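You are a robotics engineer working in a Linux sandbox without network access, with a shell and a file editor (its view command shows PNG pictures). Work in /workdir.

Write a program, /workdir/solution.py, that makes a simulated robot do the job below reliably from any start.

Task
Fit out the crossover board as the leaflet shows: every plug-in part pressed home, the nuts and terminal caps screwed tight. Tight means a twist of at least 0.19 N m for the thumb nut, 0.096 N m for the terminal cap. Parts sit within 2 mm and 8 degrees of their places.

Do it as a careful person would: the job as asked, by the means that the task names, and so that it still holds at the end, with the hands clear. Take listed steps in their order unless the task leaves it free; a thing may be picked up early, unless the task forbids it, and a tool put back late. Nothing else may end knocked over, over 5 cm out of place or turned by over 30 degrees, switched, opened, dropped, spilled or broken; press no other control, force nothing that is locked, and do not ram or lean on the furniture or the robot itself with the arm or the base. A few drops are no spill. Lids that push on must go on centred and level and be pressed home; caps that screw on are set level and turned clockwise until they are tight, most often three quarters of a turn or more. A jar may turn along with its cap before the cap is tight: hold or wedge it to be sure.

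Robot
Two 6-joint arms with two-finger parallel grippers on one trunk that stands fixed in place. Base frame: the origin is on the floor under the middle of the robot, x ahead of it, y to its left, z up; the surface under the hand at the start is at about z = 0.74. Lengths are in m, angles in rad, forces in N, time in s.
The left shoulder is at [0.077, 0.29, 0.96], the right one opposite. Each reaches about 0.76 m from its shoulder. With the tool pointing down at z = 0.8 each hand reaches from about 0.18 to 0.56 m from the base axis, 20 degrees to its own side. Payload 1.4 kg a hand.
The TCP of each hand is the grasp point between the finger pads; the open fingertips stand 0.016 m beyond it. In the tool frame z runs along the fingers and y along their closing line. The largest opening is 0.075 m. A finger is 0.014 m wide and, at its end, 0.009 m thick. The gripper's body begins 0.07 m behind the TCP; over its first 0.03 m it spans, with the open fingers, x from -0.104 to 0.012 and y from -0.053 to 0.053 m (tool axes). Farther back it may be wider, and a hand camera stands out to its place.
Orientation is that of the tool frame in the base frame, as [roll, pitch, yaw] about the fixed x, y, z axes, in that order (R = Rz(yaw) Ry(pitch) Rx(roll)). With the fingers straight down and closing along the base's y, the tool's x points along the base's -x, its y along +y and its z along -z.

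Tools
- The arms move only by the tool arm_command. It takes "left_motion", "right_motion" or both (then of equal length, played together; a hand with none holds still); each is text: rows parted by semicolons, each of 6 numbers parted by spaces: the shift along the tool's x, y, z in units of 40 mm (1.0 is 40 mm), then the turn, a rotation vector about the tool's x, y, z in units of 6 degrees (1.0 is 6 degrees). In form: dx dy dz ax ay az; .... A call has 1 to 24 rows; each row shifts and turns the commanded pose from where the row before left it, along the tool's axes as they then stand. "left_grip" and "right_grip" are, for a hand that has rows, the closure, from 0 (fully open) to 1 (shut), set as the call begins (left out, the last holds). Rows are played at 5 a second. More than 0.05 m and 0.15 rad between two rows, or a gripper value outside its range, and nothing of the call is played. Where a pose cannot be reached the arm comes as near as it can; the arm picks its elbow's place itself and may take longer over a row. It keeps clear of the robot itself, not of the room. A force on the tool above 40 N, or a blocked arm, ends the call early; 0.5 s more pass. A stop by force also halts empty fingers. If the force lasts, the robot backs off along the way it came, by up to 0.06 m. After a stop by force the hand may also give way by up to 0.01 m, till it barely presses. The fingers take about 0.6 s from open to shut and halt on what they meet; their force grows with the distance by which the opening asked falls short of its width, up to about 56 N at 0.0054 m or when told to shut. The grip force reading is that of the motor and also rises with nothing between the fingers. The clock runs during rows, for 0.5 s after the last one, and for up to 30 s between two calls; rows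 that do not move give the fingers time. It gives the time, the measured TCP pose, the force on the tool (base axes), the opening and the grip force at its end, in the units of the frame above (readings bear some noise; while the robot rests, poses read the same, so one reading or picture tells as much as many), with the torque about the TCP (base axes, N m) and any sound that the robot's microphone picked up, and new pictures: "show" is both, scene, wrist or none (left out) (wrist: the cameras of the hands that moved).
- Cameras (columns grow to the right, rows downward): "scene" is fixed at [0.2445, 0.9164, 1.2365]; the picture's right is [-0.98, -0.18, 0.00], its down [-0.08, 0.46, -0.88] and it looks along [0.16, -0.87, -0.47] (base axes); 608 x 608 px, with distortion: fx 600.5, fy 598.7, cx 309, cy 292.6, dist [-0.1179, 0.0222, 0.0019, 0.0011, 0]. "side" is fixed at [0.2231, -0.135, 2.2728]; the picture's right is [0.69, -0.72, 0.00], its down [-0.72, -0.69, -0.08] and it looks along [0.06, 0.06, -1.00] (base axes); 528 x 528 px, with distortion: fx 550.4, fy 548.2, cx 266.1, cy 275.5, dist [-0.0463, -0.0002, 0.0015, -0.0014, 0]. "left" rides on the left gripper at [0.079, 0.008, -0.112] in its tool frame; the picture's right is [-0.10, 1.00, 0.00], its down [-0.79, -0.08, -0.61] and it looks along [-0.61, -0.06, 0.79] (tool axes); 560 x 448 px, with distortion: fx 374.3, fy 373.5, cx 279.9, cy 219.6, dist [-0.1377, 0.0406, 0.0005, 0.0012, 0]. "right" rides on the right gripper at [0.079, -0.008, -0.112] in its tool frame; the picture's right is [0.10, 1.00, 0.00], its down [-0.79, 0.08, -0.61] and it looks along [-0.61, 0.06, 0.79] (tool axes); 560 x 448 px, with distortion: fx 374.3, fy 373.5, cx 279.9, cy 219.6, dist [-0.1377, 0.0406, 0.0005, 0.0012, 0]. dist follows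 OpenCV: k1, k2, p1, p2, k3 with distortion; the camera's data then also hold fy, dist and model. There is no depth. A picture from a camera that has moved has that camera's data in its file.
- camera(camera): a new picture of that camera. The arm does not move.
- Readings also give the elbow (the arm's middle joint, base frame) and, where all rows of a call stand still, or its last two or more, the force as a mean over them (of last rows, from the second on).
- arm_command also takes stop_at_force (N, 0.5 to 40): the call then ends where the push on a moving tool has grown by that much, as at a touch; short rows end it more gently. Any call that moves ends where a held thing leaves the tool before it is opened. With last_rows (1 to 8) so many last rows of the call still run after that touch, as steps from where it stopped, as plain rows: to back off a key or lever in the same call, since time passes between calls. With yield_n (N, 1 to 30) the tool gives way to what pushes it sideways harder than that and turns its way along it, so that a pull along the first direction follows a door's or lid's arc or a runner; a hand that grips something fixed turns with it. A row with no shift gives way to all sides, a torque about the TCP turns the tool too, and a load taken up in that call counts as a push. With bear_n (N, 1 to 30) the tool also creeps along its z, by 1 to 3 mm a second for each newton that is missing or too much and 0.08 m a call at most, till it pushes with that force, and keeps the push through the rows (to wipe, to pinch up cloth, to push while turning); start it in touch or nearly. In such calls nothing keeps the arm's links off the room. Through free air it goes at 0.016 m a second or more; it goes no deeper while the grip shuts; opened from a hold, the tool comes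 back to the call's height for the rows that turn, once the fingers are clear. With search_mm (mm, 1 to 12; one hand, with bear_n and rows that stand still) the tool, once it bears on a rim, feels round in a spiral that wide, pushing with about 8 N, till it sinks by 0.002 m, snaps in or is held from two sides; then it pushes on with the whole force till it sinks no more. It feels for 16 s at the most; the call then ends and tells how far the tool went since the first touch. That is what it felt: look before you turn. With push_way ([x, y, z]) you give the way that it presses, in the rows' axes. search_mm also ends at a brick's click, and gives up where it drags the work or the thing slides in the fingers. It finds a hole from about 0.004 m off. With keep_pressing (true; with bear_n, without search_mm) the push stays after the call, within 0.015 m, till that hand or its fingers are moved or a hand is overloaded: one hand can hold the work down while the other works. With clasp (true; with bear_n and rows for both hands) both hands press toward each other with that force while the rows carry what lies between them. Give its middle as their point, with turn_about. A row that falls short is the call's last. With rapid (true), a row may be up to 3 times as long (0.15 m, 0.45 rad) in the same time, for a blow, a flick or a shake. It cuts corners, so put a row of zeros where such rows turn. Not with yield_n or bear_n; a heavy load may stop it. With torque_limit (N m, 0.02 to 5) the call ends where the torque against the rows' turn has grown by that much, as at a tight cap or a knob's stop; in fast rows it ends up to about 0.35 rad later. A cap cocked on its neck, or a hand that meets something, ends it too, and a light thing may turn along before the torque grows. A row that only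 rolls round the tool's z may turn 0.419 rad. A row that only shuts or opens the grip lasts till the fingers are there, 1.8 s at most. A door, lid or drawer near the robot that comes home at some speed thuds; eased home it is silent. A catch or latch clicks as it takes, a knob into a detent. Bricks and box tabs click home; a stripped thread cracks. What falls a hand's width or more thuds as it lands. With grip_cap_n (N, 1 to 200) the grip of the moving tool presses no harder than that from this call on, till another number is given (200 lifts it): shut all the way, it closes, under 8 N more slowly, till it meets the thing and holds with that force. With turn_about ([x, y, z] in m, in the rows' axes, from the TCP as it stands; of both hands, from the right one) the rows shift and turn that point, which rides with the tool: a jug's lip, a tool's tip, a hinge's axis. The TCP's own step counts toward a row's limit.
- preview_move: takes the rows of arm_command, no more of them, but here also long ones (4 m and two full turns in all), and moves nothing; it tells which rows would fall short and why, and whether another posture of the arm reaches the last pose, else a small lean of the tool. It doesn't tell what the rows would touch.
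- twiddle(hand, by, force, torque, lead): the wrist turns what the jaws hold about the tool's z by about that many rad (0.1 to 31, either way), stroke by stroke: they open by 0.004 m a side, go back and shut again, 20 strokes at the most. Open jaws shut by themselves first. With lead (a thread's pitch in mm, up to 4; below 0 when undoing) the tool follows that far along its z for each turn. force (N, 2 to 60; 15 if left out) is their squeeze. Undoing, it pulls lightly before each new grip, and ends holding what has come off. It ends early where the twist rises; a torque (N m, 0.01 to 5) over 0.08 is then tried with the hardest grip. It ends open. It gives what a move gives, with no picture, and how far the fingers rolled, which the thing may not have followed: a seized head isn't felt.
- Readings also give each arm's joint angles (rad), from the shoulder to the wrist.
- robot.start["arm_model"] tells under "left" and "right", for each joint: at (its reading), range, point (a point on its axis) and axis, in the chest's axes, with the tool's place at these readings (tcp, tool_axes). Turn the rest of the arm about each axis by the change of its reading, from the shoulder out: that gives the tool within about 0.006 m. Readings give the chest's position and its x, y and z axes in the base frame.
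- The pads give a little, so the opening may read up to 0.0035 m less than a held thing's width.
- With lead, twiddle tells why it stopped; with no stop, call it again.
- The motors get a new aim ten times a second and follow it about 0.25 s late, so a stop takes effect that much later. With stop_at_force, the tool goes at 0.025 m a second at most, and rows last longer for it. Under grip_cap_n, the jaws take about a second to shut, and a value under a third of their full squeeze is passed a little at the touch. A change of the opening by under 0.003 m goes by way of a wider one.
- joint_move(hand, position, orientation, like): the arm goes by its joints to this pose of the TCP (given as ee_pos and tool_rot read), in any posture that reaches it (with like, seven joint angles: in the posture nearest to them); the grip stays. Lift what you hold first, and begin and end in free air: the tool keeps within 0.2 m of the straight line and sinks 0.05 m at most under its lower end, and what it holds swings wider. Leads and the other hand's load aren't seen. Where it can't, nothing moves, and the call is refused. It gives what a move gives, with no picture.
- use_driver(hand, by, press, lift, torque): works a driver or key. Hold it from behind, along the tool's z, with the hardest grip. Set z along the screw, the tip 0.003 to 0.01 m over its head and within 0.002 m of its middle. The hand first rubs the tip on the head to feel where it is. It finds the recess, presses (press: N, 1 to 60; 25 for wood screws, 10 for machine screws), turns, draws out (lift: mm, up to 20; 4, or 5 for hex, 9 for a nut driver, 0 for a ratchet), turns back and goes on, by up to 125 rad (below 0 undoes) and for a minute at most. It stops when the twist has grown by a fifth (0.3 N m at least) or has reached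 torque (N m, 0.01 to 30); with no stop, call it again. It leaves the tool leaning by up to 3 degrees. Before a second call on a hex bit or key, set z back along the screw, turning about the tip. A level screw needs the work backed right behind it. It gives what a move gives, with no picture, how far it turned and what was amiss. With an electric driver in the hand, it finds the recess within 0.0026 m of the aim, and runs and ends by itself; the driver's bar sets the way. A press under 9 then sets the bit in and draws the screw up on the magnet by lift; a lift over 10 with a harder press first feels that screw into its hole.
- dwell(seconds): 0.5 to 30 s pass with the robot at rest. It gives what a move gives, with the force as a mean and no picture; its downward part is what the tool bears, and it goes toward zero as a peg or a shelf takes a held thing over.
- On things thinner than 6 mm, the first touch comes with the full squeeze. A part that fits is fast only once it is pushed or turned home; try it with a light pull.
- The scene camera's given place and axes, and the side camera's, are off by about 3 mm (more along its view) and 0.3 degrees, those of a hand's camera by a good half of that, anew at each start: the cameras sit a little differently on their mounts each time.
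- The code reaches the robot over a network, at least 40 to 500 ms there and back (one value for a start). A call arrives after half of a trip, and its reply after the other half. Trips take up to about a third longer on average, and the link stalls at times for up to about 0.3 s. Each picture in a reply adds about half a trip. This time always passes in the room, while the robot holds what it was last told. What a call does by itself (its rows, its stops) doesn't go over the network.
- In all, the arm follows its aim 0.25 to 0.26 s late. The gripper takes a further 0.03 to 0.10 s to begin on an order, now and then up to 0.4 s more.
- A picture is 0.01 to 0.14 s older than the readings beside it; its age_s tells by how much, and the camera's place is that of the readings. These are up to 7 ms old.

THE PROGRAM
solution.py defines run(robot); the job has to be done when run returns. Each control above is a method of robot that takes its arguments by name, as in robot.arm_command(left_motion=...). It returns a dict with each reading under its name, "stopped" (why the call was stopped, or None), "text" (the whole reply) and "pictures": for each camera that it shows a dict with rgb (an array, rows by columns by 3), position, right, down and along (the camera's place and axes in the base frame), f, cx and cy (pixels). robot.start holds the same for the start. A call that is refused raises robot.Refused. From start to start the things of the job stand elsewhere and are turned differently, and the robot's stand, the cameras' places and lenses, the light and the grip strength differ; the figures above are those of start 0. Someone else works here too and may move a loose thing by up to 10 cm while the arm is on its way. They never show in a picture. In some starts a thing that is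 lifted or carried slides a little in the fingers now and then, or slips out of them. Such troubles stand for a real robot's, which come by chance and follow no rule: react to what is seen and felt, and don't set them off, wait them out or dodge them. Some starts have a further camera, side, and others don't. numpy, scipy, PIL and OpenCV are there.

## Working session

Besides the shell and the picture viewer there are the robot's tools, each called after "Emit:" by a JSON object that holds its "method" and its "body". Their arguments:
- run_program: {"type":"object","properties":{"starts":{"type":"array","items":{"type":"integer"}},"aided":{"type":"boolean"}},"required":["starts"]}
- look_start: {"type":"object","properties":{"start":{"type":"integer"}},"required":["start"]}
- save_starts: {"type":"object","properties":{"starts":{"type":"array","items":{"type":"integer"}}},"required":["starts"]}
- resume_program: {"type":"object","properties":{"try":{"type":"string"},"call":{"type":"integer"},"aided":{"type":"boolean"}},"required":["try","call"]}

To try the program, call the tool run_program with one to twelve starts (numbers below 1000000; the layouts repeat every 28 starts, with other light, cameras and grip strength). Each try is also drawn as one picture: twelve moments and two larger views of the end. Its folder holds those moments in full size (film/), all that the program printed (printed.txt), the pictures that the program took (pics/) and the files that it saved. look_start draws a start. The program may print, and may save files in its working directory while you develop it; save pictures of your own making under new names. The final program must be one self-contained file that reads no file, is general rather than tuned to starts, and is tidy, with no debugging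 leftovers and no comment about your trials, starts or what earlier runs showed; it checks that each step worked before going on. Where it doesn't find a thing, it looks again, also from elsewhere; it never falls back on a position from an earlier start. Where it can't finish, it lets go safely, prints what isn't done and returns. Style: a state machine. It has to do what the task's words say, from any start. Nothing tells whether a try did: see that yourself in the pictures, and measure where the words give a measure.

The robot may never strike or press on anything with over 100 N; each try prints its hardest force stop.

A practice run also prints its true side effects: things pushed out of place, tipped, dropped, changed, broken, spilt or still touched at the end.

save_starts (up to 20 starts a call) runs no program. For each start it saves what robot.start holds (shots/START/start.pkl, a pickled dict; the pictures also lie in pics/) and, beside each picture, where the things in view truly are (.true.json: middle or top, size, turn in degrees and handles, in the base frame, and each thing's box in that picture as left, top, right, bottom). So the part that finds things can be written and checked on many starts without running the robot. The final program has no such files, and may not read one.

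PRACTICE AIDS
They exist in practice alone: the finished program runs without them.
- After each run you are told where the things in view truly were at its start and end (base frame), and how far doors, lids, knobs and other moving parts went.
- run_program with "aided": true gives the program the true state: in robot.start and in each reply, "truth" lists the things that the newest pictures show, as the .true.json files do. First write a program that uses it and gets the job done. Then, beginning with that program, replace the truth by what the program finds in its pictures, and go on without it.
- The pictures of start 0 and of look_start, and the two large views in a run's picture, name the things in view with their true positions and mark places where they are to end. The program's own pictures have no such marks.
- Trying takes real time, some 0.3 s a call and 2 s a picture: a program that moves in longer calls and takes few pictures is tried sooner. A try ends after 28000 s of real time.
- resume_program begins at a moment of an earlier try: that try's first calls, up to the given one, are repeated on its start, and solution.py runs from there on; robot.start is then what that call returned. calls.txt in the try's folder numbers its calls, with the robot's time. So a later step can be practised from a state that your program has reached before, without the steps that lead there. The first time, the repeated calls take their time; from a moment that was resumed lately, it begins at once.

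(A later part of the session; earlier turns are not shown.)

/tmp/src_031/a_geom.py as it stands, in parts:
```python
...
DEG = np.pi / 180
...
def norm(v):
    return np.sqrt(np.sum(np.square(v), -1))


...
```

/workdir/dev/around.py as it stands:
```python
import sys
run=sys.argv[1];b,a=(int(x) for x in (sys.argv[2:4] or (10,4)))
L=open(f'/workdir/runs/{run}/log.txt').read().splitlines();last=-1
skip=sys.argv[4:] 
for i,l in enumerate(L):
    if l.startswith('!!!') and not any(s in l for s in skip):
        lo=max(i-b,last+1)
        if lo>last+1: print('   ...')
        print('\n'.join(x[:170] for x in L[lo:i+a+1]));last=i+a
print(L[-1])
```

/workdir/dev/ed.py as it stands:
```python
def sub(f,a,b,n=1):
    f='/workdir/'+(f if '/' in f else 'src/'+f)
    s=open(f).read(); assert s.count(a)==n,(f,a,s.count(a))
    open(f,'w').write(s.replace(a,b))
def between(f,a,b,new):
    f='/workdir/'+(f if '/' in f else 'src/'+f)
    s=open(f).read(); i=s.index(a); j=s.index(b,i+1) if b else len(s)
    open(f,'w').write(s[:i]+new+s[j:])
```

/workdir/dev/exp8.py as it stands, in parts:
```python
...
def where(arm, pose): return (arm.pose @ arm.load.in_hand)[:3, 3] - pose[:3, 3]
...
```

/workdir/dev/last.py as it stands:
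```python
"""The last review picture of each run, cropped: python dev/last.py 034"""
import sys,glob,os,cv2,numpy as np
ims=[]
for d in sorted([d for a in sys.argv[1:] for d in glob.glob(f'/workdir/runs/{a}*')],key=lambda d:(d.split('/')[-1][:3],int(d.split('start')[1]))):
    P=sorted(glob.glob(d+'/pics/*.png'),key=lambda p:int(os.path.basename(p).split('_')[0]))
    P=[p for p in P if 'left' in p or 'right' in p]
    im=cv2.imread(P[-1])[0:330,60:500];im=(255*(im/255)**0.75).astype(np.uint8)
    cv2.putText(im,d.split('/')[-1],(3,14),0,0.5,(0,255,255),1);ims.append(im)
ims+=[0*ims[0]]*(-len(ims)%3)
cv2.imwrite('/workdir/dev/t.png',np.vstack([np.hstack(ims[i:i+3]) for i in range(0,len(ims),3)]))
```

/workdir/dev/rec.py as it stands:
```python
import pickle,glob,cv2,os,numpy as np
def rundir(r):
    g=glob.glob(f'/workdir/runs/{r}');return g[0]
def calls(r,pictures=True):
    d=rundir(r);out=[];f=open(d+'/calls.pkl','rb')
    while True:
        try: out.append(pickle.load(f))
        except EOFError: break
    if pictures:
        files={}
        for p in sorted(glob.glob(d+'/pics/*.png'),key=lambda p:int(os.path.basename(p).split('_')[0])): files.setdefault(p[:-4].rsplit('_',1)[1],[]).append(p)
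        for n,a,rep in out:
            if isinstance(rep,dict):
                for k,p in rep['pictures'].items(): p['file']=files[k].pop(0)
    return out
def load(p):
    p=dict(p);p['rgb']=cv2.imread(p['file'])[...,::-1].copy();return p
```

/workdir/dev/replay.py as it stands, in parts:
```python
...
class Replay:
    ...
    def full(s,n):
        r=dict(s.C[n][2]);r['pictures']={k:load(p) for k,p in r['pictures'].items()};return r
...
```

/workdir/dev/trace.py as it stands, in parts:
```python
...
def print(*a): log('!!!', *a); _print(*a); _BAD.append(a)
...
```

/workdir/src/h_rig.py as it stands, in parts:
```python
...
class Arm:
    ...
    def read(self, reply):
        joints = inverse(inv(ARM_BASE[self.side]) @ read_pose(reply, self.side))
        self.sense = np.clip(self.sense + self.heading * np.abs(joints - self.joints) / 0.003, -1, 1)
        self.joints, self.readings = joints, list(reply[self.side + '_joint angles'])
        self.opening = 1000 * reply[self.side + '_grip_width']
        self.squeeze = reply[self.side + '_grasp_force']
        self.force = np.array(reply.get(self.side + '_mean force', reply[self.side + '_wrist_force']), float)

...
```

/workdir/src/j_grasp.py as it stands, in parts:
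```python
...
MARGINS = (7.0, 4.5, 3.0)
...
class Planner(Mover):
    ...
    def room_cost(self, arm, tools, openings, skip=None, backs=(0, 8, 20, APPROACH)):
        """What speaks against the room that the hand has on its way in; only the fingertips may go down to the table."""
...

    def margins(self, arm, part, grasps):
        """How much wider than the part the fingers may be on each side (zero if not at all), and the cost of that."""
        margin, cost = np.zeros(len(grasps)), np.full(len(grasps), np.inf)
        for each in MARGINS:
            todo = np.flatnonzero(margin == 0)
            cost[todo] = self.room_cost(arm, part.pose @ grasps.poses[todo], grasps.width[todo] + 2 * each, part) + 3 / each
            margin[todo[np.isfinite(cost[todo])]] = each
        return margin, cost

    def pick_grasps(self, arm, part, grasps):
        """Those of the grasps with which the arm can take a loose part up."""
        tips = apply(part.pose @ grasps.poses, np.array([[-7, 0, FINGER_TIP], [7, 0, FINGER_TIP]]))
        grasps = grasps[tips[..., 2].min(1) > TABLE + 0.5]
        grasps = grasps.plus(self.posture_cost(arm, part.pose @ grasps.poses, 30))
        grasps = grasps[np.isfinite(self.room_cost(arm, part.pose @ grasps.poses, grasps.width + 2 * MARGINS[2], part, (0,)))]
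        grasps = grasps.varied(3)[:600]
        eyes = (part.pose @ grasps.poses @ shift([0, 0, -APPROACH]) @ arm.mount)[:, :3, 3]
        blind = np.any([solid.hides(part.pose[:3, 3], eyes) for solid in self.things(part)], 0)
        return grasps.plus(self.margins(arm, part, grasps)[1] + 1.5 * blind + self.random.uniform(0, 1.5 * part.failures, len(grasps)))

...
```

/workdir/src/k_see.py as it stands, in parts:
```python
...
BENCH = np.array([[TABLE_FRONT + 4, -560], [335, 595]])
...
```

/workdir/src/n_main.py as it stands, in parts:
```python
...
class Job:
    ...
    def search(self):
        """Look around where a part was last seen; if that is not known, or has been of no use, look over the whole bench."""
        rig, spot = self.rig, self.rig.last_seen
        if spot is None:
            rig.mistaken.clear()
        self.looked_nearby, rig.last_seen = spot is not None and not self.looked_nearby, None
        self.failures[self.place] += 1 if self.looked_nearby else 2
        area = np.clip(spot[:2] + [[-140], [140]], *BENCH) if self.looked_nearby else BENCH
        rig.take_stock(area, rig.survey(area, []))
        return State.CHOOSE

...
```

```bash
cd /workdir; for s in 19 20 21 22 23 24 25 26; do echo "start $s: wrench True $(grep -c 'wrench.*True' runs/035_start$s/log.txt) False $(grep -c 'wrench.*False' runs/035_start$s/log.txt) search $(grep -c 'SEARCH' runs/035_start$s/log.txt) $(tail -1 runs/035_start$s/log.txt)"; done; python dev/last.py 035; for s in 19 23 25; do python dev/around.py 035_start$s 7 7 top hold | cut -c1-170; done; python dev/around.py 035_start26 7 7 top hold "moved in" | cut -c1-170 | tail -18
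```

```text
start 19: wrench True 5 False 0 search 1 end 849 1990.5 72.959048824 510 MB
start 20: wrench True 5 False 2 search 0 end 809 2003.1 63.1824838 501 MB
start 21: wrench True 5 False 4 search 1 end 869 2090.9 86.95959073 340 MB
start 22: wrench True 5 False 2 search 1 end 797 2055.2 72.102306643 513 MB
start 23: wrench True 5 False 1 search 3 end 937 2382.8 92.60106091 512 MB
start 24: wrench True 5 False 3 search 1 end 787 2167.7 59.572335745 370 MB
start 25: wrench True 5 False 2 search 1 end 856 1907.6 61.934168452 340 MB
start 26: wrench True 5 False 1 search 0 end 783 1816.8 58.69810996 340 MB
   ...
    measure cement resistor 2 True [-46.5, 455.1, -9.6] up [-1.0, -0.01, -0.0] score 1.46  oriented
    measure cement resistor 3 True [-46.3, 455.0, -9.9] up [-1.0, -0.01, -0.0] score 1.34  oriented
#618 t1565 cpu48 PICK 
    pick left closing [0.0, 1.0, -0.0] z [0.87, -0.0, 0.5] at [-13.0, 0.0, -4.1] down -0.87
    refit #620 0.76 [0.1, 0.2, -0.4, -0.3, -0.1, 0.0]
    settle #628 [4.7, 5.6, -12.5]
    settle #633 [5.8, 5.5, -11.9]
!!! PICK: the fingers have met something
#633 t1590 cpu49 RECOVER 
#635 t1594 cpu49 LOCATE cement resistor
    measure cement resistor 2 True [113.6, 115.8, -11.6] up [-1.0, 0.0, 0.0] score 1.01 rough 
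    measure cement resistor 3 True [113.1, 116.1, -3.3] up [-0.79, -0.61, 0.04] score 1.13  oriented
    measure power resistor 3 True [115.3, 61.9, -2.8] up [0.9, 0.38, -0.23] score 1.65  oriented
#639 t1604 cpu52 PICK 
    pick left closing [-0.04, -0.02, -1.0] z [0.74, 0.67, -0.04] at [-4.2, -3.8, -3.8] down -1.0
end 849 1990.5 72.959048824 510 MB
   ...
    measure link plug 2 True [-9.3, 334.7, -10.6] up [-1.0, 0.0, -0.0] score 1.54  oriented
#634 t1746 cpu59 PICK 
    pick left closing [-0.0, -1.0, -0.0] z [1.0, -0.0, 0.0] at [-15.9, 0.0, -3.1] down -1.0
    refit #635 0.75 [0.0, -0.0, -0.8, 0.8, 0.1, -0.0]
    settle #639 [1.6, 0.4, -1.2]
    settle #644 [1.5, 0.5, -10.3]
    settle #649 [1.3, 0.6, -10.4]
!!! PICK: the fingers have met something
#649 t1771 cpu61 RECOVER 
#651 t1774 cpu61 LOCATE link plug
    measure link plug 2 True [-9.7, 334.6, -10.0] up [-1.0, 0.0, -0.0] score 1.53  oriented
#654 t1780 cpu61 PICK 
    pick left closing [-0.0, -1.0, 0.0] z [1.0, -0.0, -0.08] at [-16.1, 0.0, -1.7] down -1.0
    refit #655 0.73 [0.1, 0.0, -0.6, -0.2, 0.1, -0.0]
    took #662 left [16.0, 16.0] 14.5
end 937 2382.8 92.60106091 512 MB
end 856 1907.6 61.934168452 340 MB
   ...
    refit #513 0.77 [0.1, -0.3, -0.1, -0.7, -0.2, 0.0]
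      hold 0.74   [0.1, -0.2, 0.1, -0.2, -0.0, 0.0] TRUE [-0.2, -0.8, 1.9] yaw -16 tilt 126 vs 125
    refit #513 0.7 [1.8, 0.5, 0.1, 0.3, -0.7, -0.0]
      roll (0.55, np.float64(26.0), 'TRUE [-0.1, 0.4, 0.4] yaw -0 tilt 126 vs 126')
    examined [0.1, -0.2, 0.0, -0.1, -0.1, 25.0]
#513 t1352 cpu39 DECIDE 
    pass closing [0.71, -0.71, 0.0] z [0.71, 0.71, -0.0] at [-8.4, -8.4, -11.5]
!!! DECIDE: the hands cannot meet
#513 t1352 cpu41 RECOVER 
#514 t1356 cpu41 EXAMINE 
    refit #517 0.85 [0.0, -0.1, 0.1, -0.7, 0.1, 0.0]
      hold 0.81   [-0.0, -0.1, 0.0, -0.3, 0.1, 0.0] TRUE [-0.5, -1.1, 0.6] yaw -1 tilt 95 vs 95
    refit #517 0.73 [0.0, 0.6, -0.1, 0.1, -0.6, -0.0]
      roll (0.57, np.float64(0.0), 'TRUE [0.0, -0.9, 0.8] yaw -1 tilt 95 vs 95')
    refit #521 0.83 [0.2, 0.1, 0.2, 0.2, -0.5, -0.0]
end 783 1816.8 58.69810996 340 MB
```

View /workdir/dev/t.png

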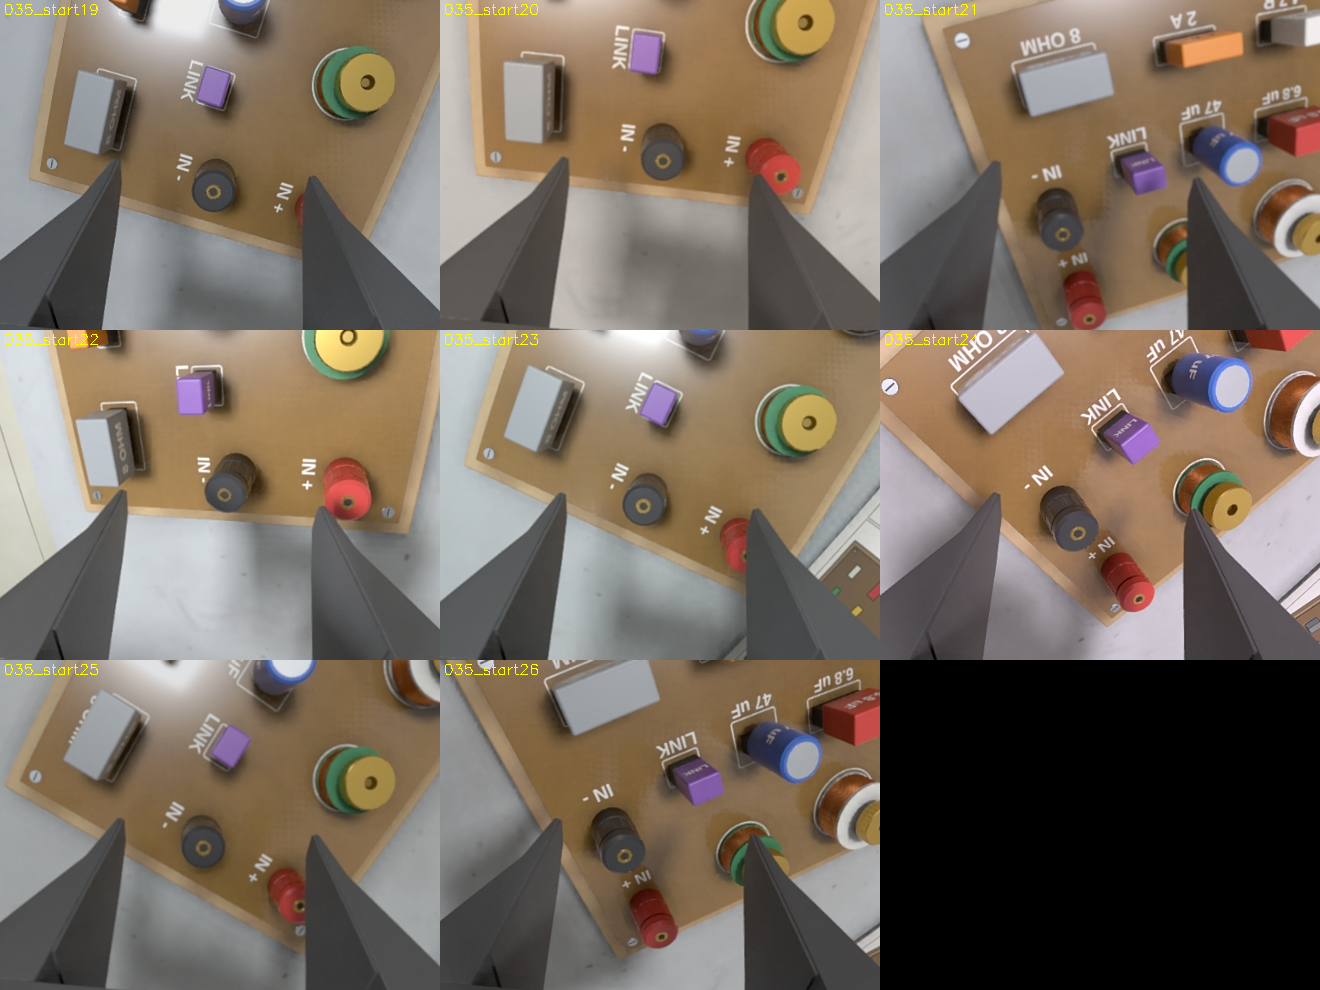

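```bash
cd /workdir; grep -l crack runs/03*/log.txt; cat runs/03[2-5]*/log.txt | grep -o "heard: [a-z, ]*" | sort | uniq -c; cat > /tmp/e.py <<'E'
import sys;sys.path.insert(0,'/workdir/dev')
from ed import *
between('j_grasp.py','    def margins(self','    def pick_grasps','''    def margins(self, arm, part, grasps):
        """How much wider than the part the fingers had best be on each side (zero if there is no room), and the cost of that."""
        margin, cost = np.zeros(len(grasps)), np.full(len(grasps), np.inf)
        for each in MARGINS:
            todo, fresh = cost > 3 / each + 0.2, cost.copy()
            fresh[todo] = self.room_cost(arm, part.pose @ grasps.poses[todo], grasps.width[todo] + 2 * each, part) + 3 / each
            margin, cost = np.where(fresh < cost, each, margin), np.minimum(fresh, cost)
        return margin, cost

''')
sub('n_main.py',"area = np.clip(spot[:2] + [[-140], [140]], *BENCH) if","area = np.clip(np.clip(spot[:2], *BENCH) + [[-140], [140]], *BENCH) if")
E
python /tmp/e.py; python dev/plansim.py 23 19 | cut -c1-200; cat src/a_geom.py src/e_hand.py
```

```text
    265 heard: snap
      1 heard: thud
23 done 18 picks 21 downs 3 passes 10 calls 361 room 0.06 cpu 33 {} 
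19 done 18 picks 19 downs 1 passes 10 calls 335 room 0.01 cpu 21 {} 
import numpy as np
import cv2
from scipy.spatial.transform import Rotation

DEG = np.pi / 180
EX, EY, EZ = np.eye(3)


# ---------------------------------------------------------------- geometry
# Lengths are in mm. Poses are 4 x 4 matrices and may be stacked.

def turn(axis, angle):
    """Rotation about the x (0), y (1) or z (2) axis."""
    angle = np.asarray(angle, float)
    i, j = (axis + 1) % 3, (axis + 2) % 3
    T = np.zeros(angle.shape + (4, 4))
    T[..., axis, axis] = T[..., 3, 3] = 1
    T[..., i, i] = T[..., j, j] = np.cos(angle)
    T[..., j, i] = np.sin(angle)
    T[..., i, j] = -T[..., j, i]
    return T


def shift(v):
    v = np.asarray(v, float)
    T = np.zeros(v.shape[:-1] + (4, 4)) + np.eye(4)
    T[..., :3, 3] = v
    return T


def twist(v):
    """Pose from a shift (first three) and a rotation vector (last three)."""
    v = np.asarray(v, float)
    T = shift(v[..., :3])
    T[..., :3, :3] = Rotation.from_rotvec(v[..., 3:].reshape(-1, 3)).as_matrix().reshape(v.shape[:-1] + (3, 3))
    return T


def untwist(T):
    turns = Rotation.from_matrix(T[..., :3, :3].reshape(-1, 3, 3)).as_rotvec()
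    return np.concatenate([T[..., :3, 3], turns.reshape(T.shape[:-2] + (3,))], -1)


def inv(T):
    out = np.zeros_like(T)
    out[..., :3, :3] = np.swapaxes(T[..., :3, :3], -1, -2)
    out[..., :3, 3] = -np.einsum('...ji,...j->...i', T[..., :3, :3], T[..., :3, 3])
    out[..., 3, 3] = 1
    return out


def apply(T, points):
    return points @ np.swapaxes(T[..., :3, :3], -1, -2) + (T[..., None, :3, 3] if T.ndim > 2 else T[:3, 3])


def frame(x, z, origin):
    """Pose with the given z axis, and its x axis as near to x as can be."""
    z = unit(z)
    y = unit(np.cross(z, x))
    T = shift(origin)
    T[:3, :3] = np.stack([np.cross(y, z), y, z], -1)
    return T


def unit(v):
    v = np.asarray(v, float)
    return v / (norm(v)[..., None] + 1e-12)


def norm(v):
    return np.sqrt(np.sum(np.square(v), -1))


def wrap(angle, period=2 * np.pi):
    return (angle + period / 2) % period - period / 2


def downward(point, yaw=0.0, tilt=0.0):
    """Tool pose that points down, tilted by tilt towards the heading yaw."""
    return shift(point) @ turn(2, yaw) @ turn(1, np.pi - np.asarray(tilt))


# -------------------------------------------------------------- kinematics
# Joint angles: base, shoulder, elbow, wrist pitch, wrist yaw, roll; alike for both arms.

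SHOULDER, UPPER_ARM, FOREARM, FOREARM_BEND, WRIST = 20.0, 264.0, 252.2, 0.2402, 74.0
HAND = np.array([44.0, 0.0, 166.3])
JOINT_LOW = np.array([-2.5, -1.53, 0.36, -1.53, -1.53, -2.05])
JOINT_HIGH = np.array([2.5, 2.05, 3.05, 1.53, 1.53, 2.05])


def arm_points(q):
    """Shoulder, elbow, wrist pitch joint and wrist centre, from the arm's base."""
    pitch = np.stack([q[..., 1], q[..., 1] + q[..., 2] - FOREARM_BEND, q[..., 1:4].sum(-1)], -1)
    links = np.array([UPPER_ARM, FOREARM, WRIST])
    zero = np.zeros(q.shape[:-1] + (1,))
    out = SHOULDER + np.concatenate([zero, np.cumsum(links * np.sin(pitch), -1)], -1)
    up = np.concatenate([zero, np.cumsum(links * np.cos(pitch), -1)], -1)
    return np.stack([out * np.cos(q[..., :1]), out * np.sin(q[..., :1]), up], -1)


def forward(q):
    T = turn(2, q[..., 0]) @ turn(1, q[..., 1:4].sum(-1)) @ turn(0, q[..., 4]) @ turn(2, q[..., 5])
    T[..., :3, 3] = arm_points(q)[..., 3, :] + T[..., :3, :3] @ HAND
    return T


def inverse(T):
    """Joint angles for a tool pose; beyond reach the elbow's angle falls below its range."""
    centre = T[..., :3, 3] - T[..., :3, :3] @ HAND
    heading = np.arctan2(centre[..., 1], centre[..., 0])
    M = turn(2, -heading) @ T
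    pitch = np.arctan2(M[..., 0, 2], M[..., 2, 2]) % (2 * np.pi)
    out = np.hypot(centre[..., 0], centre[..., 1]) - SHOULDER - WRIST * np.sin(pitch)
    up = centre[..., 2] - WRIST * np.cos(pitch)
    cosine = (out ** 2 + up ** 2 - UPPER_ARM ** 2 - FOREARM ** 2) / (2 * UPPER_ARM * FOREARM)
    bend = np.arccos(np.clip(cosine, -1, 1))
    shoulder = np.arctan2(out, up) - np.arctan2(FOREARM * np.sin(bend), UPPER_ARM + FOREARM * np.cos(bend))
    elbow = bend + FOREARM_BEND
    return np.stack([heading, shoulder, elbow - np.maximum(cosine - 1, 0), pitch - shoulder - elbow,
                     -np.arcsin(np.clip(M[..., 1, 2], -1, 1)), np.arctan2(M[..., 1, 0], M[..., 1, 1])], -1)


def joint_room(q):
    """Distance of the nearest joint from the end of its range."""
    return np.minimum(q - JOINT_LOW, JOINT_HIGH - q).min(-1)


def weight_torques(q):
    """Rough torques (N m) of the arm's own weight."""
    pitch = q[..., 1:4].sum(-1)
    wrist = (0.82 + 0.47 * np.cos(q[..., 4])) * np.sin(pitch)
    elbow = wrist + 4.6 * np.sin(q[..., 1] + q[..., 2] - FOREARM_BEND)
    shoulder = elbow + 7.8 * np.sin(q[..., 1])
    return np.stack([0 * wrist, shoulder, elbow, wrist, 0.47 * np.sin(q[..., 4]) * np.cos(pitch), 0 * wrist], -1)
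from d_calib import *


# ----------------------------------------------------------------- the hand
# Tool frame, with a finger's y counted outwards from its pad. A finger looks like a wedge whose web sweeps back,
# and needs the room of a stack of blocks.

OPEN = 75.0
FINGER_Z = np.array([-68, -52, -40, -20, -12, 0, 8, 14, 16.0])
FINGER_BACK = np.array([-100, -90, -59, -38, -30.5, -19.5, -12, -7, -6])
FINGER_INNER = np.array([4.5, 4.5, 3.6, 1.7, 1.2, 0.45, 0.1, 0.4, 0.9])
FINGER_OUTER = np.array([25, 24.8, 19.9, 11.5, 8.2, 5.5, 4.6, 3, 1.7])
FINGER_FRONT, FINGER_TIP = 6.0, 16.0
HAND_BODY = [block((-104, 9), (-45, 45), (-98, -61)), block((-76, -12), (-32, 32), (-200, -98), True)]
HAND_CAMERA = block((0, 104), (-24, 24), (-142, -100))
FINGER_BLOCKS = [block((-7, 7), (0, 9), (-14, 16)), block((-29.5, 7), (0.3, 9), (-14, 3.5)), block((-7, 7), (0, 12), (-14, -11.3)),
                 block((-54, 7), (1.3, 18), (-34, -14)), block((-97, 7), (3, 25), (-62, -34)),
                 Solid(shift([-8.6, 2.5, 6.2]) @ turn(1, 42 * DEG), [3.8, 2.5, 7.5])]
FINGER_POINTS = np.array([(x, y, z) for xs, ys, z in [
    ((-7, 0, 7), (0, 9), 16), ((-7, 7), (0, 9), 10), ((-11.5,), (0, 4.5), 8.5), ((7, -14, -22, -29.5), (0.3, 9), 3.5), ((7, -29.5), (0.3, 9), -4),
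    ((7, -7), (12,), -11.3), ((7, -5, -17, -29), (18,), -14), ((7,), (0,), -14), ((-41, -54), (1.3, 9.5, 18), -14),
    ((7, -54), (1.3, 18), -24), ((7, -20, -47), (25,), -34), ((-68, -82, -97), (3, 14, 25), -34), ((7, -97), (3, 25), -50)]
    for x in xs for y in ys], float)
BODY_BALLS = np.array([(x, y, -80, 21) for x in (-88, -60, -32, -6) for y in (-32, 0, 32)]
                      + [(-44, 0, -122, 34), (25, 0, -122, 12), (52, 0, -122, 14), (79, 0, -124, 23)], float)


def hand_balls(opening):
    """The hand as balls: rows of x, y, z and radius."""
    finger = np.c_[FINGER_POINTS + [0, opening / 2, 0], np.zeros(len(FINGER_POINTS))]
    return np.vstack([finger, finger * [1, -1, 1, 1], BODY_BALLS])


def wedge_distance(points, opening):
    x, z, out = points[..., 0], points[..., 2], np.abs(points[..., 1]) - opening / 2
    return np.max([x - FINGER_FRONT, 0.7 * (np.interp(z, FINGER_Z, FINGER_BACK) - x), z - FINGER_TIP, FINGER_Z[0] - z,
                   -out, 0.93 * (out - np.interp(z, FINGER_Z, FINGER_OUTER))], 0)


def hand_distance(points, opening):
    folded = np.stack([points[..., 0], np.abs(points[..., 1]) - opening / 2, points[..., 2]], -1)
    return np.min([solid.distance(folded) for solid in FINGER_BLOCKS]
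                  + [solid.distance(points) for solid in HAND_BODY + [HAND_CAMERA]], 0)


class Hand:
    """A hand at some pose, as a thing that hides others."""

    def __init__(self, pose, opening):
        self.pose, self.opening = pose, opening

    def hides(self, eye, points, margin=0.0):
        back = inv(self.pose)
        eye, points = apply(back, eye), apply(back, points)
        steps = np.cumsum(np.geomspace(1, 6, 45))
        along = np.minimum(steps, norm(eye - points)[..., None] - 30)
        way = points[..., None, :] + unit(eye - points)[..., None, :] * along[..., None]
        hidden = np.any(wedge_distance(way, self.opening + 2) < margin + 0.6, -1)
        return hidden | np.any([solid.hides(eye, points, margin) for solid in HAND_BODY], 0)


def hand_mask(view, mount, opening):
    """Which pixels of a hand's camera look past that hand."""
    rings = [[(x, opening / 2 + y, z) for x in (FINGER_FRONT, back) for y in (0, outer)]
             for z, back, outer in zip(FINGER_Z, FINGER_BACK, FINGER_OUTER)]
    pieces = [np.array(a + b) * [1, sign, 1] for a, b in zip(rings, rings[1:]) for sign in (1, -1)]
    pieces += [np.array([(x, y + step, z) for x in (7, -60) for step in (0, 15) for z in (-62, -95)], float)
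               for y in range(-45, 45, 15)]
    covered = np.zeros(view.rgb.shape[:2], np.uint8)
    for piece in pieces:
        uv = view.pixels(apply(inv(mount), piece))
        cv2.fillConvexPoly(covered, cv2.convexHull(uv[uv[:, 0] > -900].round().astype(np.int32)), 1)
    return 1 - cv2.dilate(covered, cv2.getStructuringElement(cv2.MORPH_ELLIPSE, (9, 9)))


def hand_outline(side, opening):
    """Strokes along the open hand's outline, as its own camera sees it."""
    strokes = []
    for sign in (1, -1):
        outer = np.c_[np.full(len(FINGER_Z), FINGER_FRONT), sign * (opening / 2 + FINGER_OUTER), FINGER_Z]
        inner = np.c_[FINGER_BACK, sign * (opening / 2 + FINGER_INNER), FINGER_Z]
        strokes += [stroke(line[k], line[k + 1], 8)[1:-1] for line, first in ((outer, 1), (inner, 3))
                    for k in range(first, 7)]
        strokes.append(stroke(*[[FINGER_FRONT, sign * (opening / 2 + y), 15.9] for y in (0.9, 1.7)]))
    mirror = [1, 1 if side == 'left' else -1, 1]
    ledges = [((6, 8, -63.05), (6, 14, -63.05)), ((6, 15, -63.05), (6, 21, -63.05)), ((3, -4, -72.1), (3, -16, -72.1))]
    return np.array(strokes + [stroke(a, b) * mirror for a, b in ledges])
```

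```bash
cd /workdir; cat > dev/t118.py <<'E'
import sys;sys.path[:0]=['/workdir/dev','/workdir/src']
from hold import *
import re
run=sys.argv[1]
C=[c for c in calls(run) if isinstance(c[2],dict)]
log=open(f'/workdir/runs/{run}/log.txt').read()
def nut(r,tcp):
    T=[t for t in r.get('truth') or [] if t['name']=='thumb nut' and norm(np.array(t['centre'][:2])-tcp[:2])<0.03]
    return (T[0]['yaw'],T[0]['centre'][2]) if T else None
for n in [int(x) for x in re.findall(r'wrench #(\d+) True',log)]:
    print('--')
    for k in range(n-4,n+1):
        name,a,r=C[k];s='left' if 'left_motion' in a else 'right'
        print(k,a.get('torque_limit'),a.get('grip_cap_n'),(r['stopped'] or '')[:90],'Tz',r[s+'_wrist_torque'][2],'roll',round(r[s+'_joint angles'][-1]/DEG,1),'F',r[s+'_grasp_force'],nut(r,np.array(r[s+'_ee_pos'])))
E
python dev/t118.py 035_start21 | cut -c1-200
```

```text
--
181 None None  Tz 0.01 roll 97.3 F 0.1 (-16.0, 0.788)
182 0.1 10 stopped in row 6 (left hand): the torque grew by the amount asked; the commanded pose is n Tz -0.15 roll 95.9 F 14.4 (-16.0, 0.788)
183 None 200  Tz -0.03 roll 95.9 F 49.2 (-16.0, 0.788)
184 0.32724000000000003 None stopped in row 4 (left hand): the torque grew by the amount asked; the commanded pose is n Tz -0.03 roll 95.2 F 49.0 (-16.0, 0.788)
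185 0.32724000000000003 None stopped in row 4 (left hand): the torque grew by the amount asked; the commanded pose is n Tz -0.02 roll 94.8 F 48.9 (-16.0, 0.788)
--
257 None None  Tz -0.04 roll -100.6 F 0.0 (-100.0, 0.784)
258 0.1 10 stopped in row 7 (right hand): the torque grew by the amount asked; the commanded pose is  Tz -0.1 roll -97.1 F 8.1 (-100.0, 0.784)
259 None 200  Tz -0.05 roll -97.0 F 49.0 (-100.0, 0.784)
260 0.32724000000000003 None stopped in row 4 (right hand): the torque grew by the amount asked; the commanded pose is  Tz -0.02 roll -96.3 F 48.9 (-100.0, 0.784)
261 0.32724000000000003 None stopped in row 4 (right hand): the torque grew by the amount asked; the commanded pose is  Tz -0.03 roll -95.6 F 49.6 (-100.0, 0.784)
--
307 None None  Tz -0.01 roll -95.9 F 0.1 (171.0, 0.781)
308 0.1 10 stopped in row 18 (right hand): the torque grew by the amount asked; the commanded pose is Tz -0.07 roll 50.1 F 9.7 (12.0, 0.78)
309 None 200  Tz 0.04 roll 50.1 F 49.5 (12.0, 0.78)
310 0.404 None stopped in row 14 (right hand): the torque grew by the amount asked; the commanded pose is Tz -0.01 roll 68.9 F 49.6 (-7.0, 0.78)
311 0.404 None stopped in row 5 (right hand): the torque grew by the amount asked; the commanded pose is  Tz -0.02 roll 70.2 F 49.3 (-8.0, 0.78)
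--
361 0.1 10 stopped in row 10 (right hand): the torque grew by the amount asked; the commanded pose is Tz -0.13 roll -40.7 F 9.9 None
362 None 200  Tz -0.12 roll -40.8 F 48.8 None
363 0.25360000000000005 None stopped in row 7 (right hand): the torque grew by the amount asked; the commanded pose is  Tz -0.09 roll -34.2 F 49.3 None
364 0.25360000000000005 None stopped in row 7 (right hand): the torque grew by the amount asked; the commanded pose is  Tz -0.02 roll -27.8 F 49.2 None
365 0.25360000000000005 None stopped in row 3 (right hand): the torque grew by the amount asked; the commanded pose is  Tz -0.07 roll -27.3 F 48.6 None
--
417 None None  Tz 0.02 roll -94.3 F 0.1 None
418 0.1 10 stopped in row 12 (right hand): the torque grew by the amount asked; the commanded pose is Tz -0.08 roll -19.5 F 13.1 None
419 None 200  Tz -0.02 roll -19.5 F 50.9 None
420 0.25360000000000005 None stopped in row 11 (right hand): the torque grew by the amount asked; the commanded pose is Tz 0.01 roll -8.2 F 50.5 None
421 0.25360000000000005 None stopped in row 3 (right hand): the torque grew by the amount asked; the commanded pose is  Tz -0.03 roll -8.0 F 50.4 None
```

```bash
cd /workdir; ls; wc -l src/*.py; ls runs | tail -5; cat dev/build.py
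```

```text
dev
fits.pkl
holds.pkl
pics
runs
shots
solution.py
src
start0
   135 src/a_geom.py
   144 src/b_model.py
   280 src/c_view.py
   104 src/d_calib.py
    87 src/e_hand.py
   276 src/f_fit.py
    94 src/f_paint.py
    76 src/g_space.py
   279 src/h_rig.py
   193 src/i_move.py
   370 src/j_grasp.py
   259 src/k_see.py
   249 src/l_work.py
   163 src/m_fit.py
   215 src/n_main.py
  2924 total
035_start22
035_start23
035_start24
035_start25
035_start26
import sys,re,glob,os
os.chdir('/workdir')
files=sorted(glob.glob('src/[a-z]_*.py'))
args=sys.argv[1:]
upto=[a for a in args if len(a)==1]
if upto: files=[f for f in files if f[4]<=upto[0]]
extra=[a for a in args if len(a)>1]
parts=[];imports=[]
head=open('src/head.txt').read() if os.path.exists('src/head.txt') else ''
for f in files+extra:
    body=[]
    for line in open(f).read().splitlines():
        if re.match(r'from ([a-z]_\w+|harness) import \*',line): continue
        if re.match(r'(import|from) ',line):
            if line not in imports: imports.append(line)
            continue
        body.append(line)
    parts.append('\n'.join(body).strip('\n'))
std=[l for l in imports if not re.search('numpy|cv2|scipy',l)];ext=[l for l in imports if l not in std]
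key=lambda l:(l.startswith('from'),l)
open('solution.py','w').write(head+'\n'.join(sorted(std,key=key))+'\n\n'+'\n'.join(sorted(ext,key=key))+'\n\n'+'\n\n\n'.join(parts)+'\n')
compile(open('solution.py').read(),'solution.py','exec')
print(len(open('solution.py').read().splitlines()),'lines')
```

```bash
cd /workdir; cat src/n_main.py
```

```text
from m_fit import *
from collections import Counter
from enum import Enum, auto


# --------------------------------------------------------- the state machine

class State(Enum):
    FIND_BOARD = auto()
    SURVEY = auto()
    CHOOSE = auto()
    LOCATE = auto()
    SEARCH = auto()
    PICK = auto()
    EXAMINE = auto()
    DECIDE = auto()
    SET_DOWN = auto()
    FIT = auto()
    TIGHTEN = auto()
    RECOVER = auto()
    REVIEW = auto()
    FINISH = auto()
    END = auto()


MOST_FAILURES = 12


class Job:
    """Fits out the board place by place. Each state is a method of the same name that returns the next state."""

    def __init__(self, robot):
        self.rig = Fitter(robot)
        self.done, self.failures = set(), Counter()
        self.views, self.surveyed, self.looked_nearby = [], False, False
        self.place = self.part = None
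        self.passes = self.reviews = 0

    def run(self):
        state = State.FIND_BOARD
        while state is not State.END:
            state = self.step(state)

    def step(self, state):
        try:
            return getattr(self, state.name.lower())()
        except Trouble as trouble:
            print(f'{state.name}: {trouble}')
            self.failures[self.place] += 1
            if self.part:
                self.part.failures += 1
            return State.RECOVER if self.failures[self.place] < MOST_FAILURES + 4 else State.FINISH

    def find_board(self):
        self.views = self.rig.find_board()
        return State.SURVEY

    def survey(self):
        rig = self.rig
        rig.survey(BENCH, self.views)
        rig.find_leaflet(self.views, 0)
        rig.take_stock(BENCH, self.views)
        self.views, self.surveyed = [], True
        return State.CHOOSE

    def choose(self):
        """Go on with the first open place in the leaflet's order; a nut needs its coil."""
        self.part = None
        for self.place in PLACES:
            below = [place for place in PLACES if (place.x, place.y) == (self.place.x, self.place.y) and place.z < self.place.z]
            if self.place not in self.done and self.failures[self.place] < MOST_FAILURES and self.done.issuperset(below):
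                return State.TIGHTEN if self.rig.filled(self.place) else State.LOCATE
        self.place = None
        return State.REVIEW

    def locate(self):
        rig, kind = self.rig, self.place.kind
        parts = [part for part in rig.loose() if part.kind is kind or (kind in LOOKALIKES and part.kind in LOOKALIKES and not part.sure)]
        if not parts:
            return State.SEARCH
        self.part = part = min(parts, key=lambda part: (part.kind is not kind, part.failures, -part.score))
        if not rig.inspect(part):
            rig.parts.remove(part)
            rig.mistaken.append((part.kind, part.pose[:3, 3]))
            rig.last_seen = part.pose[:3, 3]
            return State.SEARCH
        self.looked_nearby = False
        if part.kind is not kind:
            part.sure = True
            return State.LOCATE
        off = (part.pose - self.place.pose)[:3, 3]
        if norm(off[:2]) > 2 or part.pose[2, 2] < 0.99 or off[2] > (self.place.lift - 2 if kind.torque else 2):
            return State.PICK
        part.place, part.rough = self.place, False
        if not kind.torque:
            self.done.add(self.place)
        return State.CHOOSE

    def search(self):
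        """Look around where a part was last seen; if that is not known, or has been of no use, look over the whole bench."""
        rig, spot = self.rig, self.rig.last_seen
        if spot is None:
            rig.mistaken.clear()
        self.looked_nearby, rig.last_seen = spot is not None and not self.looked_nearby, None
        self.failures[self.place] += 1 if self.looked_nearby else 2
        area = np.clip(np.clip(spot[:2], *BENCH) + [[-140], [140]], *BENCH) if self.looked_nearby else BENCH
        rig.take_stock(area, rig.survey(area, []))
        return State.CHOOSE

    def pick(self):
        """Take the part up; if it cannot be reached, move the nearest one away."""
        rig, self.passes = self.rig, 0
        way, _ = rig.best_way(self.part, self.place)
        start = way[0] if way else rig.best_shift(self.part)
        if start is None:
            middle = self.part.pose[:3, 3]
            others = [part for part in rig.loose() if part is not self.part and norm(part.pose[:3, 3] - middle) < 90]
            self.part = min(others, key=lambda part: norm(part.pose[:3, 3] - middle) + 30 * part.failures, default=None)
            start = self.part and rig.inspect(self.part) and rig.best_shift(self.part)
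        if not start:
            raise Trouble(f'the {self.place.kind.name} cannot be reached')
        rig.pick_up(start[0], self.part, start[1])
        if not way:
            return State.SET_DOWN
        return State.DECIDE if self.part.steady and self.part.oriented else State.EXAMINE

    def examine(self):
        self.rig.examine(self.rig.holder)
        return State.DECIDE if self.part.steady else State.SET_DOWN

    def decide(self):
        """Fit the part from the present grasp if that will do; else pass it to the other hand, or lay it aside."""
        rig, arm, part = self.rig, self.rig.holder, self.part
        most = max(4 - self.passes, 0) if part.kind.pitch or part.in_hand[2, 2] > -0.6 else 0
        way = rig.plan_way(self.place, {arm: Grasps(part.kind, inv(part.in_hand)[None])}, min(most, 3))[0]
        if way is None:
            return State.SET_DOWN
        if len(way) == 1:
            return State.FIT if part.oriented else State.EXAMINE
        self.passes += 1
        rig.hand_over(arm, way[1][1])
        return State.DECIDE if part.steady else State.EXAMINE

    def set_down(self):
        self.failures[self.place] += 1
        self.rig.lay_aside(self.rig.holder)
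        return State.CHOOSE

    def fit(self):
        self.check(self.rig.put_in(self.rig.holder, self.place))
        if not self.place.kind.torque:
            self.done.add(self.place)
        return State.CHOOSE

    def tighten(self):
        self.part = part = self.rig.filled(self.place)
        if self.failures[self.place]:
            self.check(*self.rig.look_closely(part.pose[:3, 3], 2))
        self.check(self.rig.screw_down(part))
        self.done.add(self.place)
        return State.CHOOSE

    def check(self, *views):
        if not self.rig.confirm(self.part, views):
            self.reopen(self.part)
            raise Trouble(f'the {self.part.kind.name} does not sit as it should')

    def recover(self):
        """Get the hands clear, and find out what they still hold."""
        rig = self.rig
        rig.get_clear()
        if not self.surveyed:
            return State.SURVEY if self.views else State.FIND_BOARD
        if not rig.holder:
            return State.CHOOSE if rig.last_seen is None else State.SEARCH
        return State.SET_DOWN if self.part.kind is not self.place.kind or self.part.failures % 4 == 0 else State.EXAMINE

    def review(self):
        """Look the board over, and give each place that is still open another chance."""
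        rig, self.reviews = self.rig, self.reviews + 1
        if self.reviews > 2:
            return State.FINISH
        for y in (100, 0, -100):
            views = rig.look_closely(np.array([0, y, 15]), 2)
            for part in [part for part in rig.parts if part.place in self.done and abs(np.clip(part.place.y, -100, 100) - y) <= 50]:
                if not rig.confirm(part, views):
                    print(f'REVIEW: the {part.kind.name} is not in its place')
                    self.reopen(part)
        self.failures.clear()
        return State.FINISH if self.done.issuperset(PLACES) else State.CHOOSE

    def reopen(self, part):
        self.done.discard(part.place)
        part.place, part.rough = None, True

    def finish(self):
        """Lay down what is still held, park the arms and tell what is not done."""
        rig = self.rig
        for _ in range(3):
            try:
                rig.get_clear()
                if rig.holder:
                    rig.lay_aside(rig.holder)
                rig.travel({arm: PARKED[arm.side] for arm in rig.arms})
                break
            except Trouble as trouble:
                print(f'FINISH: {trouble}')
        for place in PLACES:
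            if place not in self.done:
                print(f'Not done: the {place.kind.name} at x = {place.x} mm, y = {place.y} mm on the board')
        return State.END


def run(robot):
    Job(robot).run()
```

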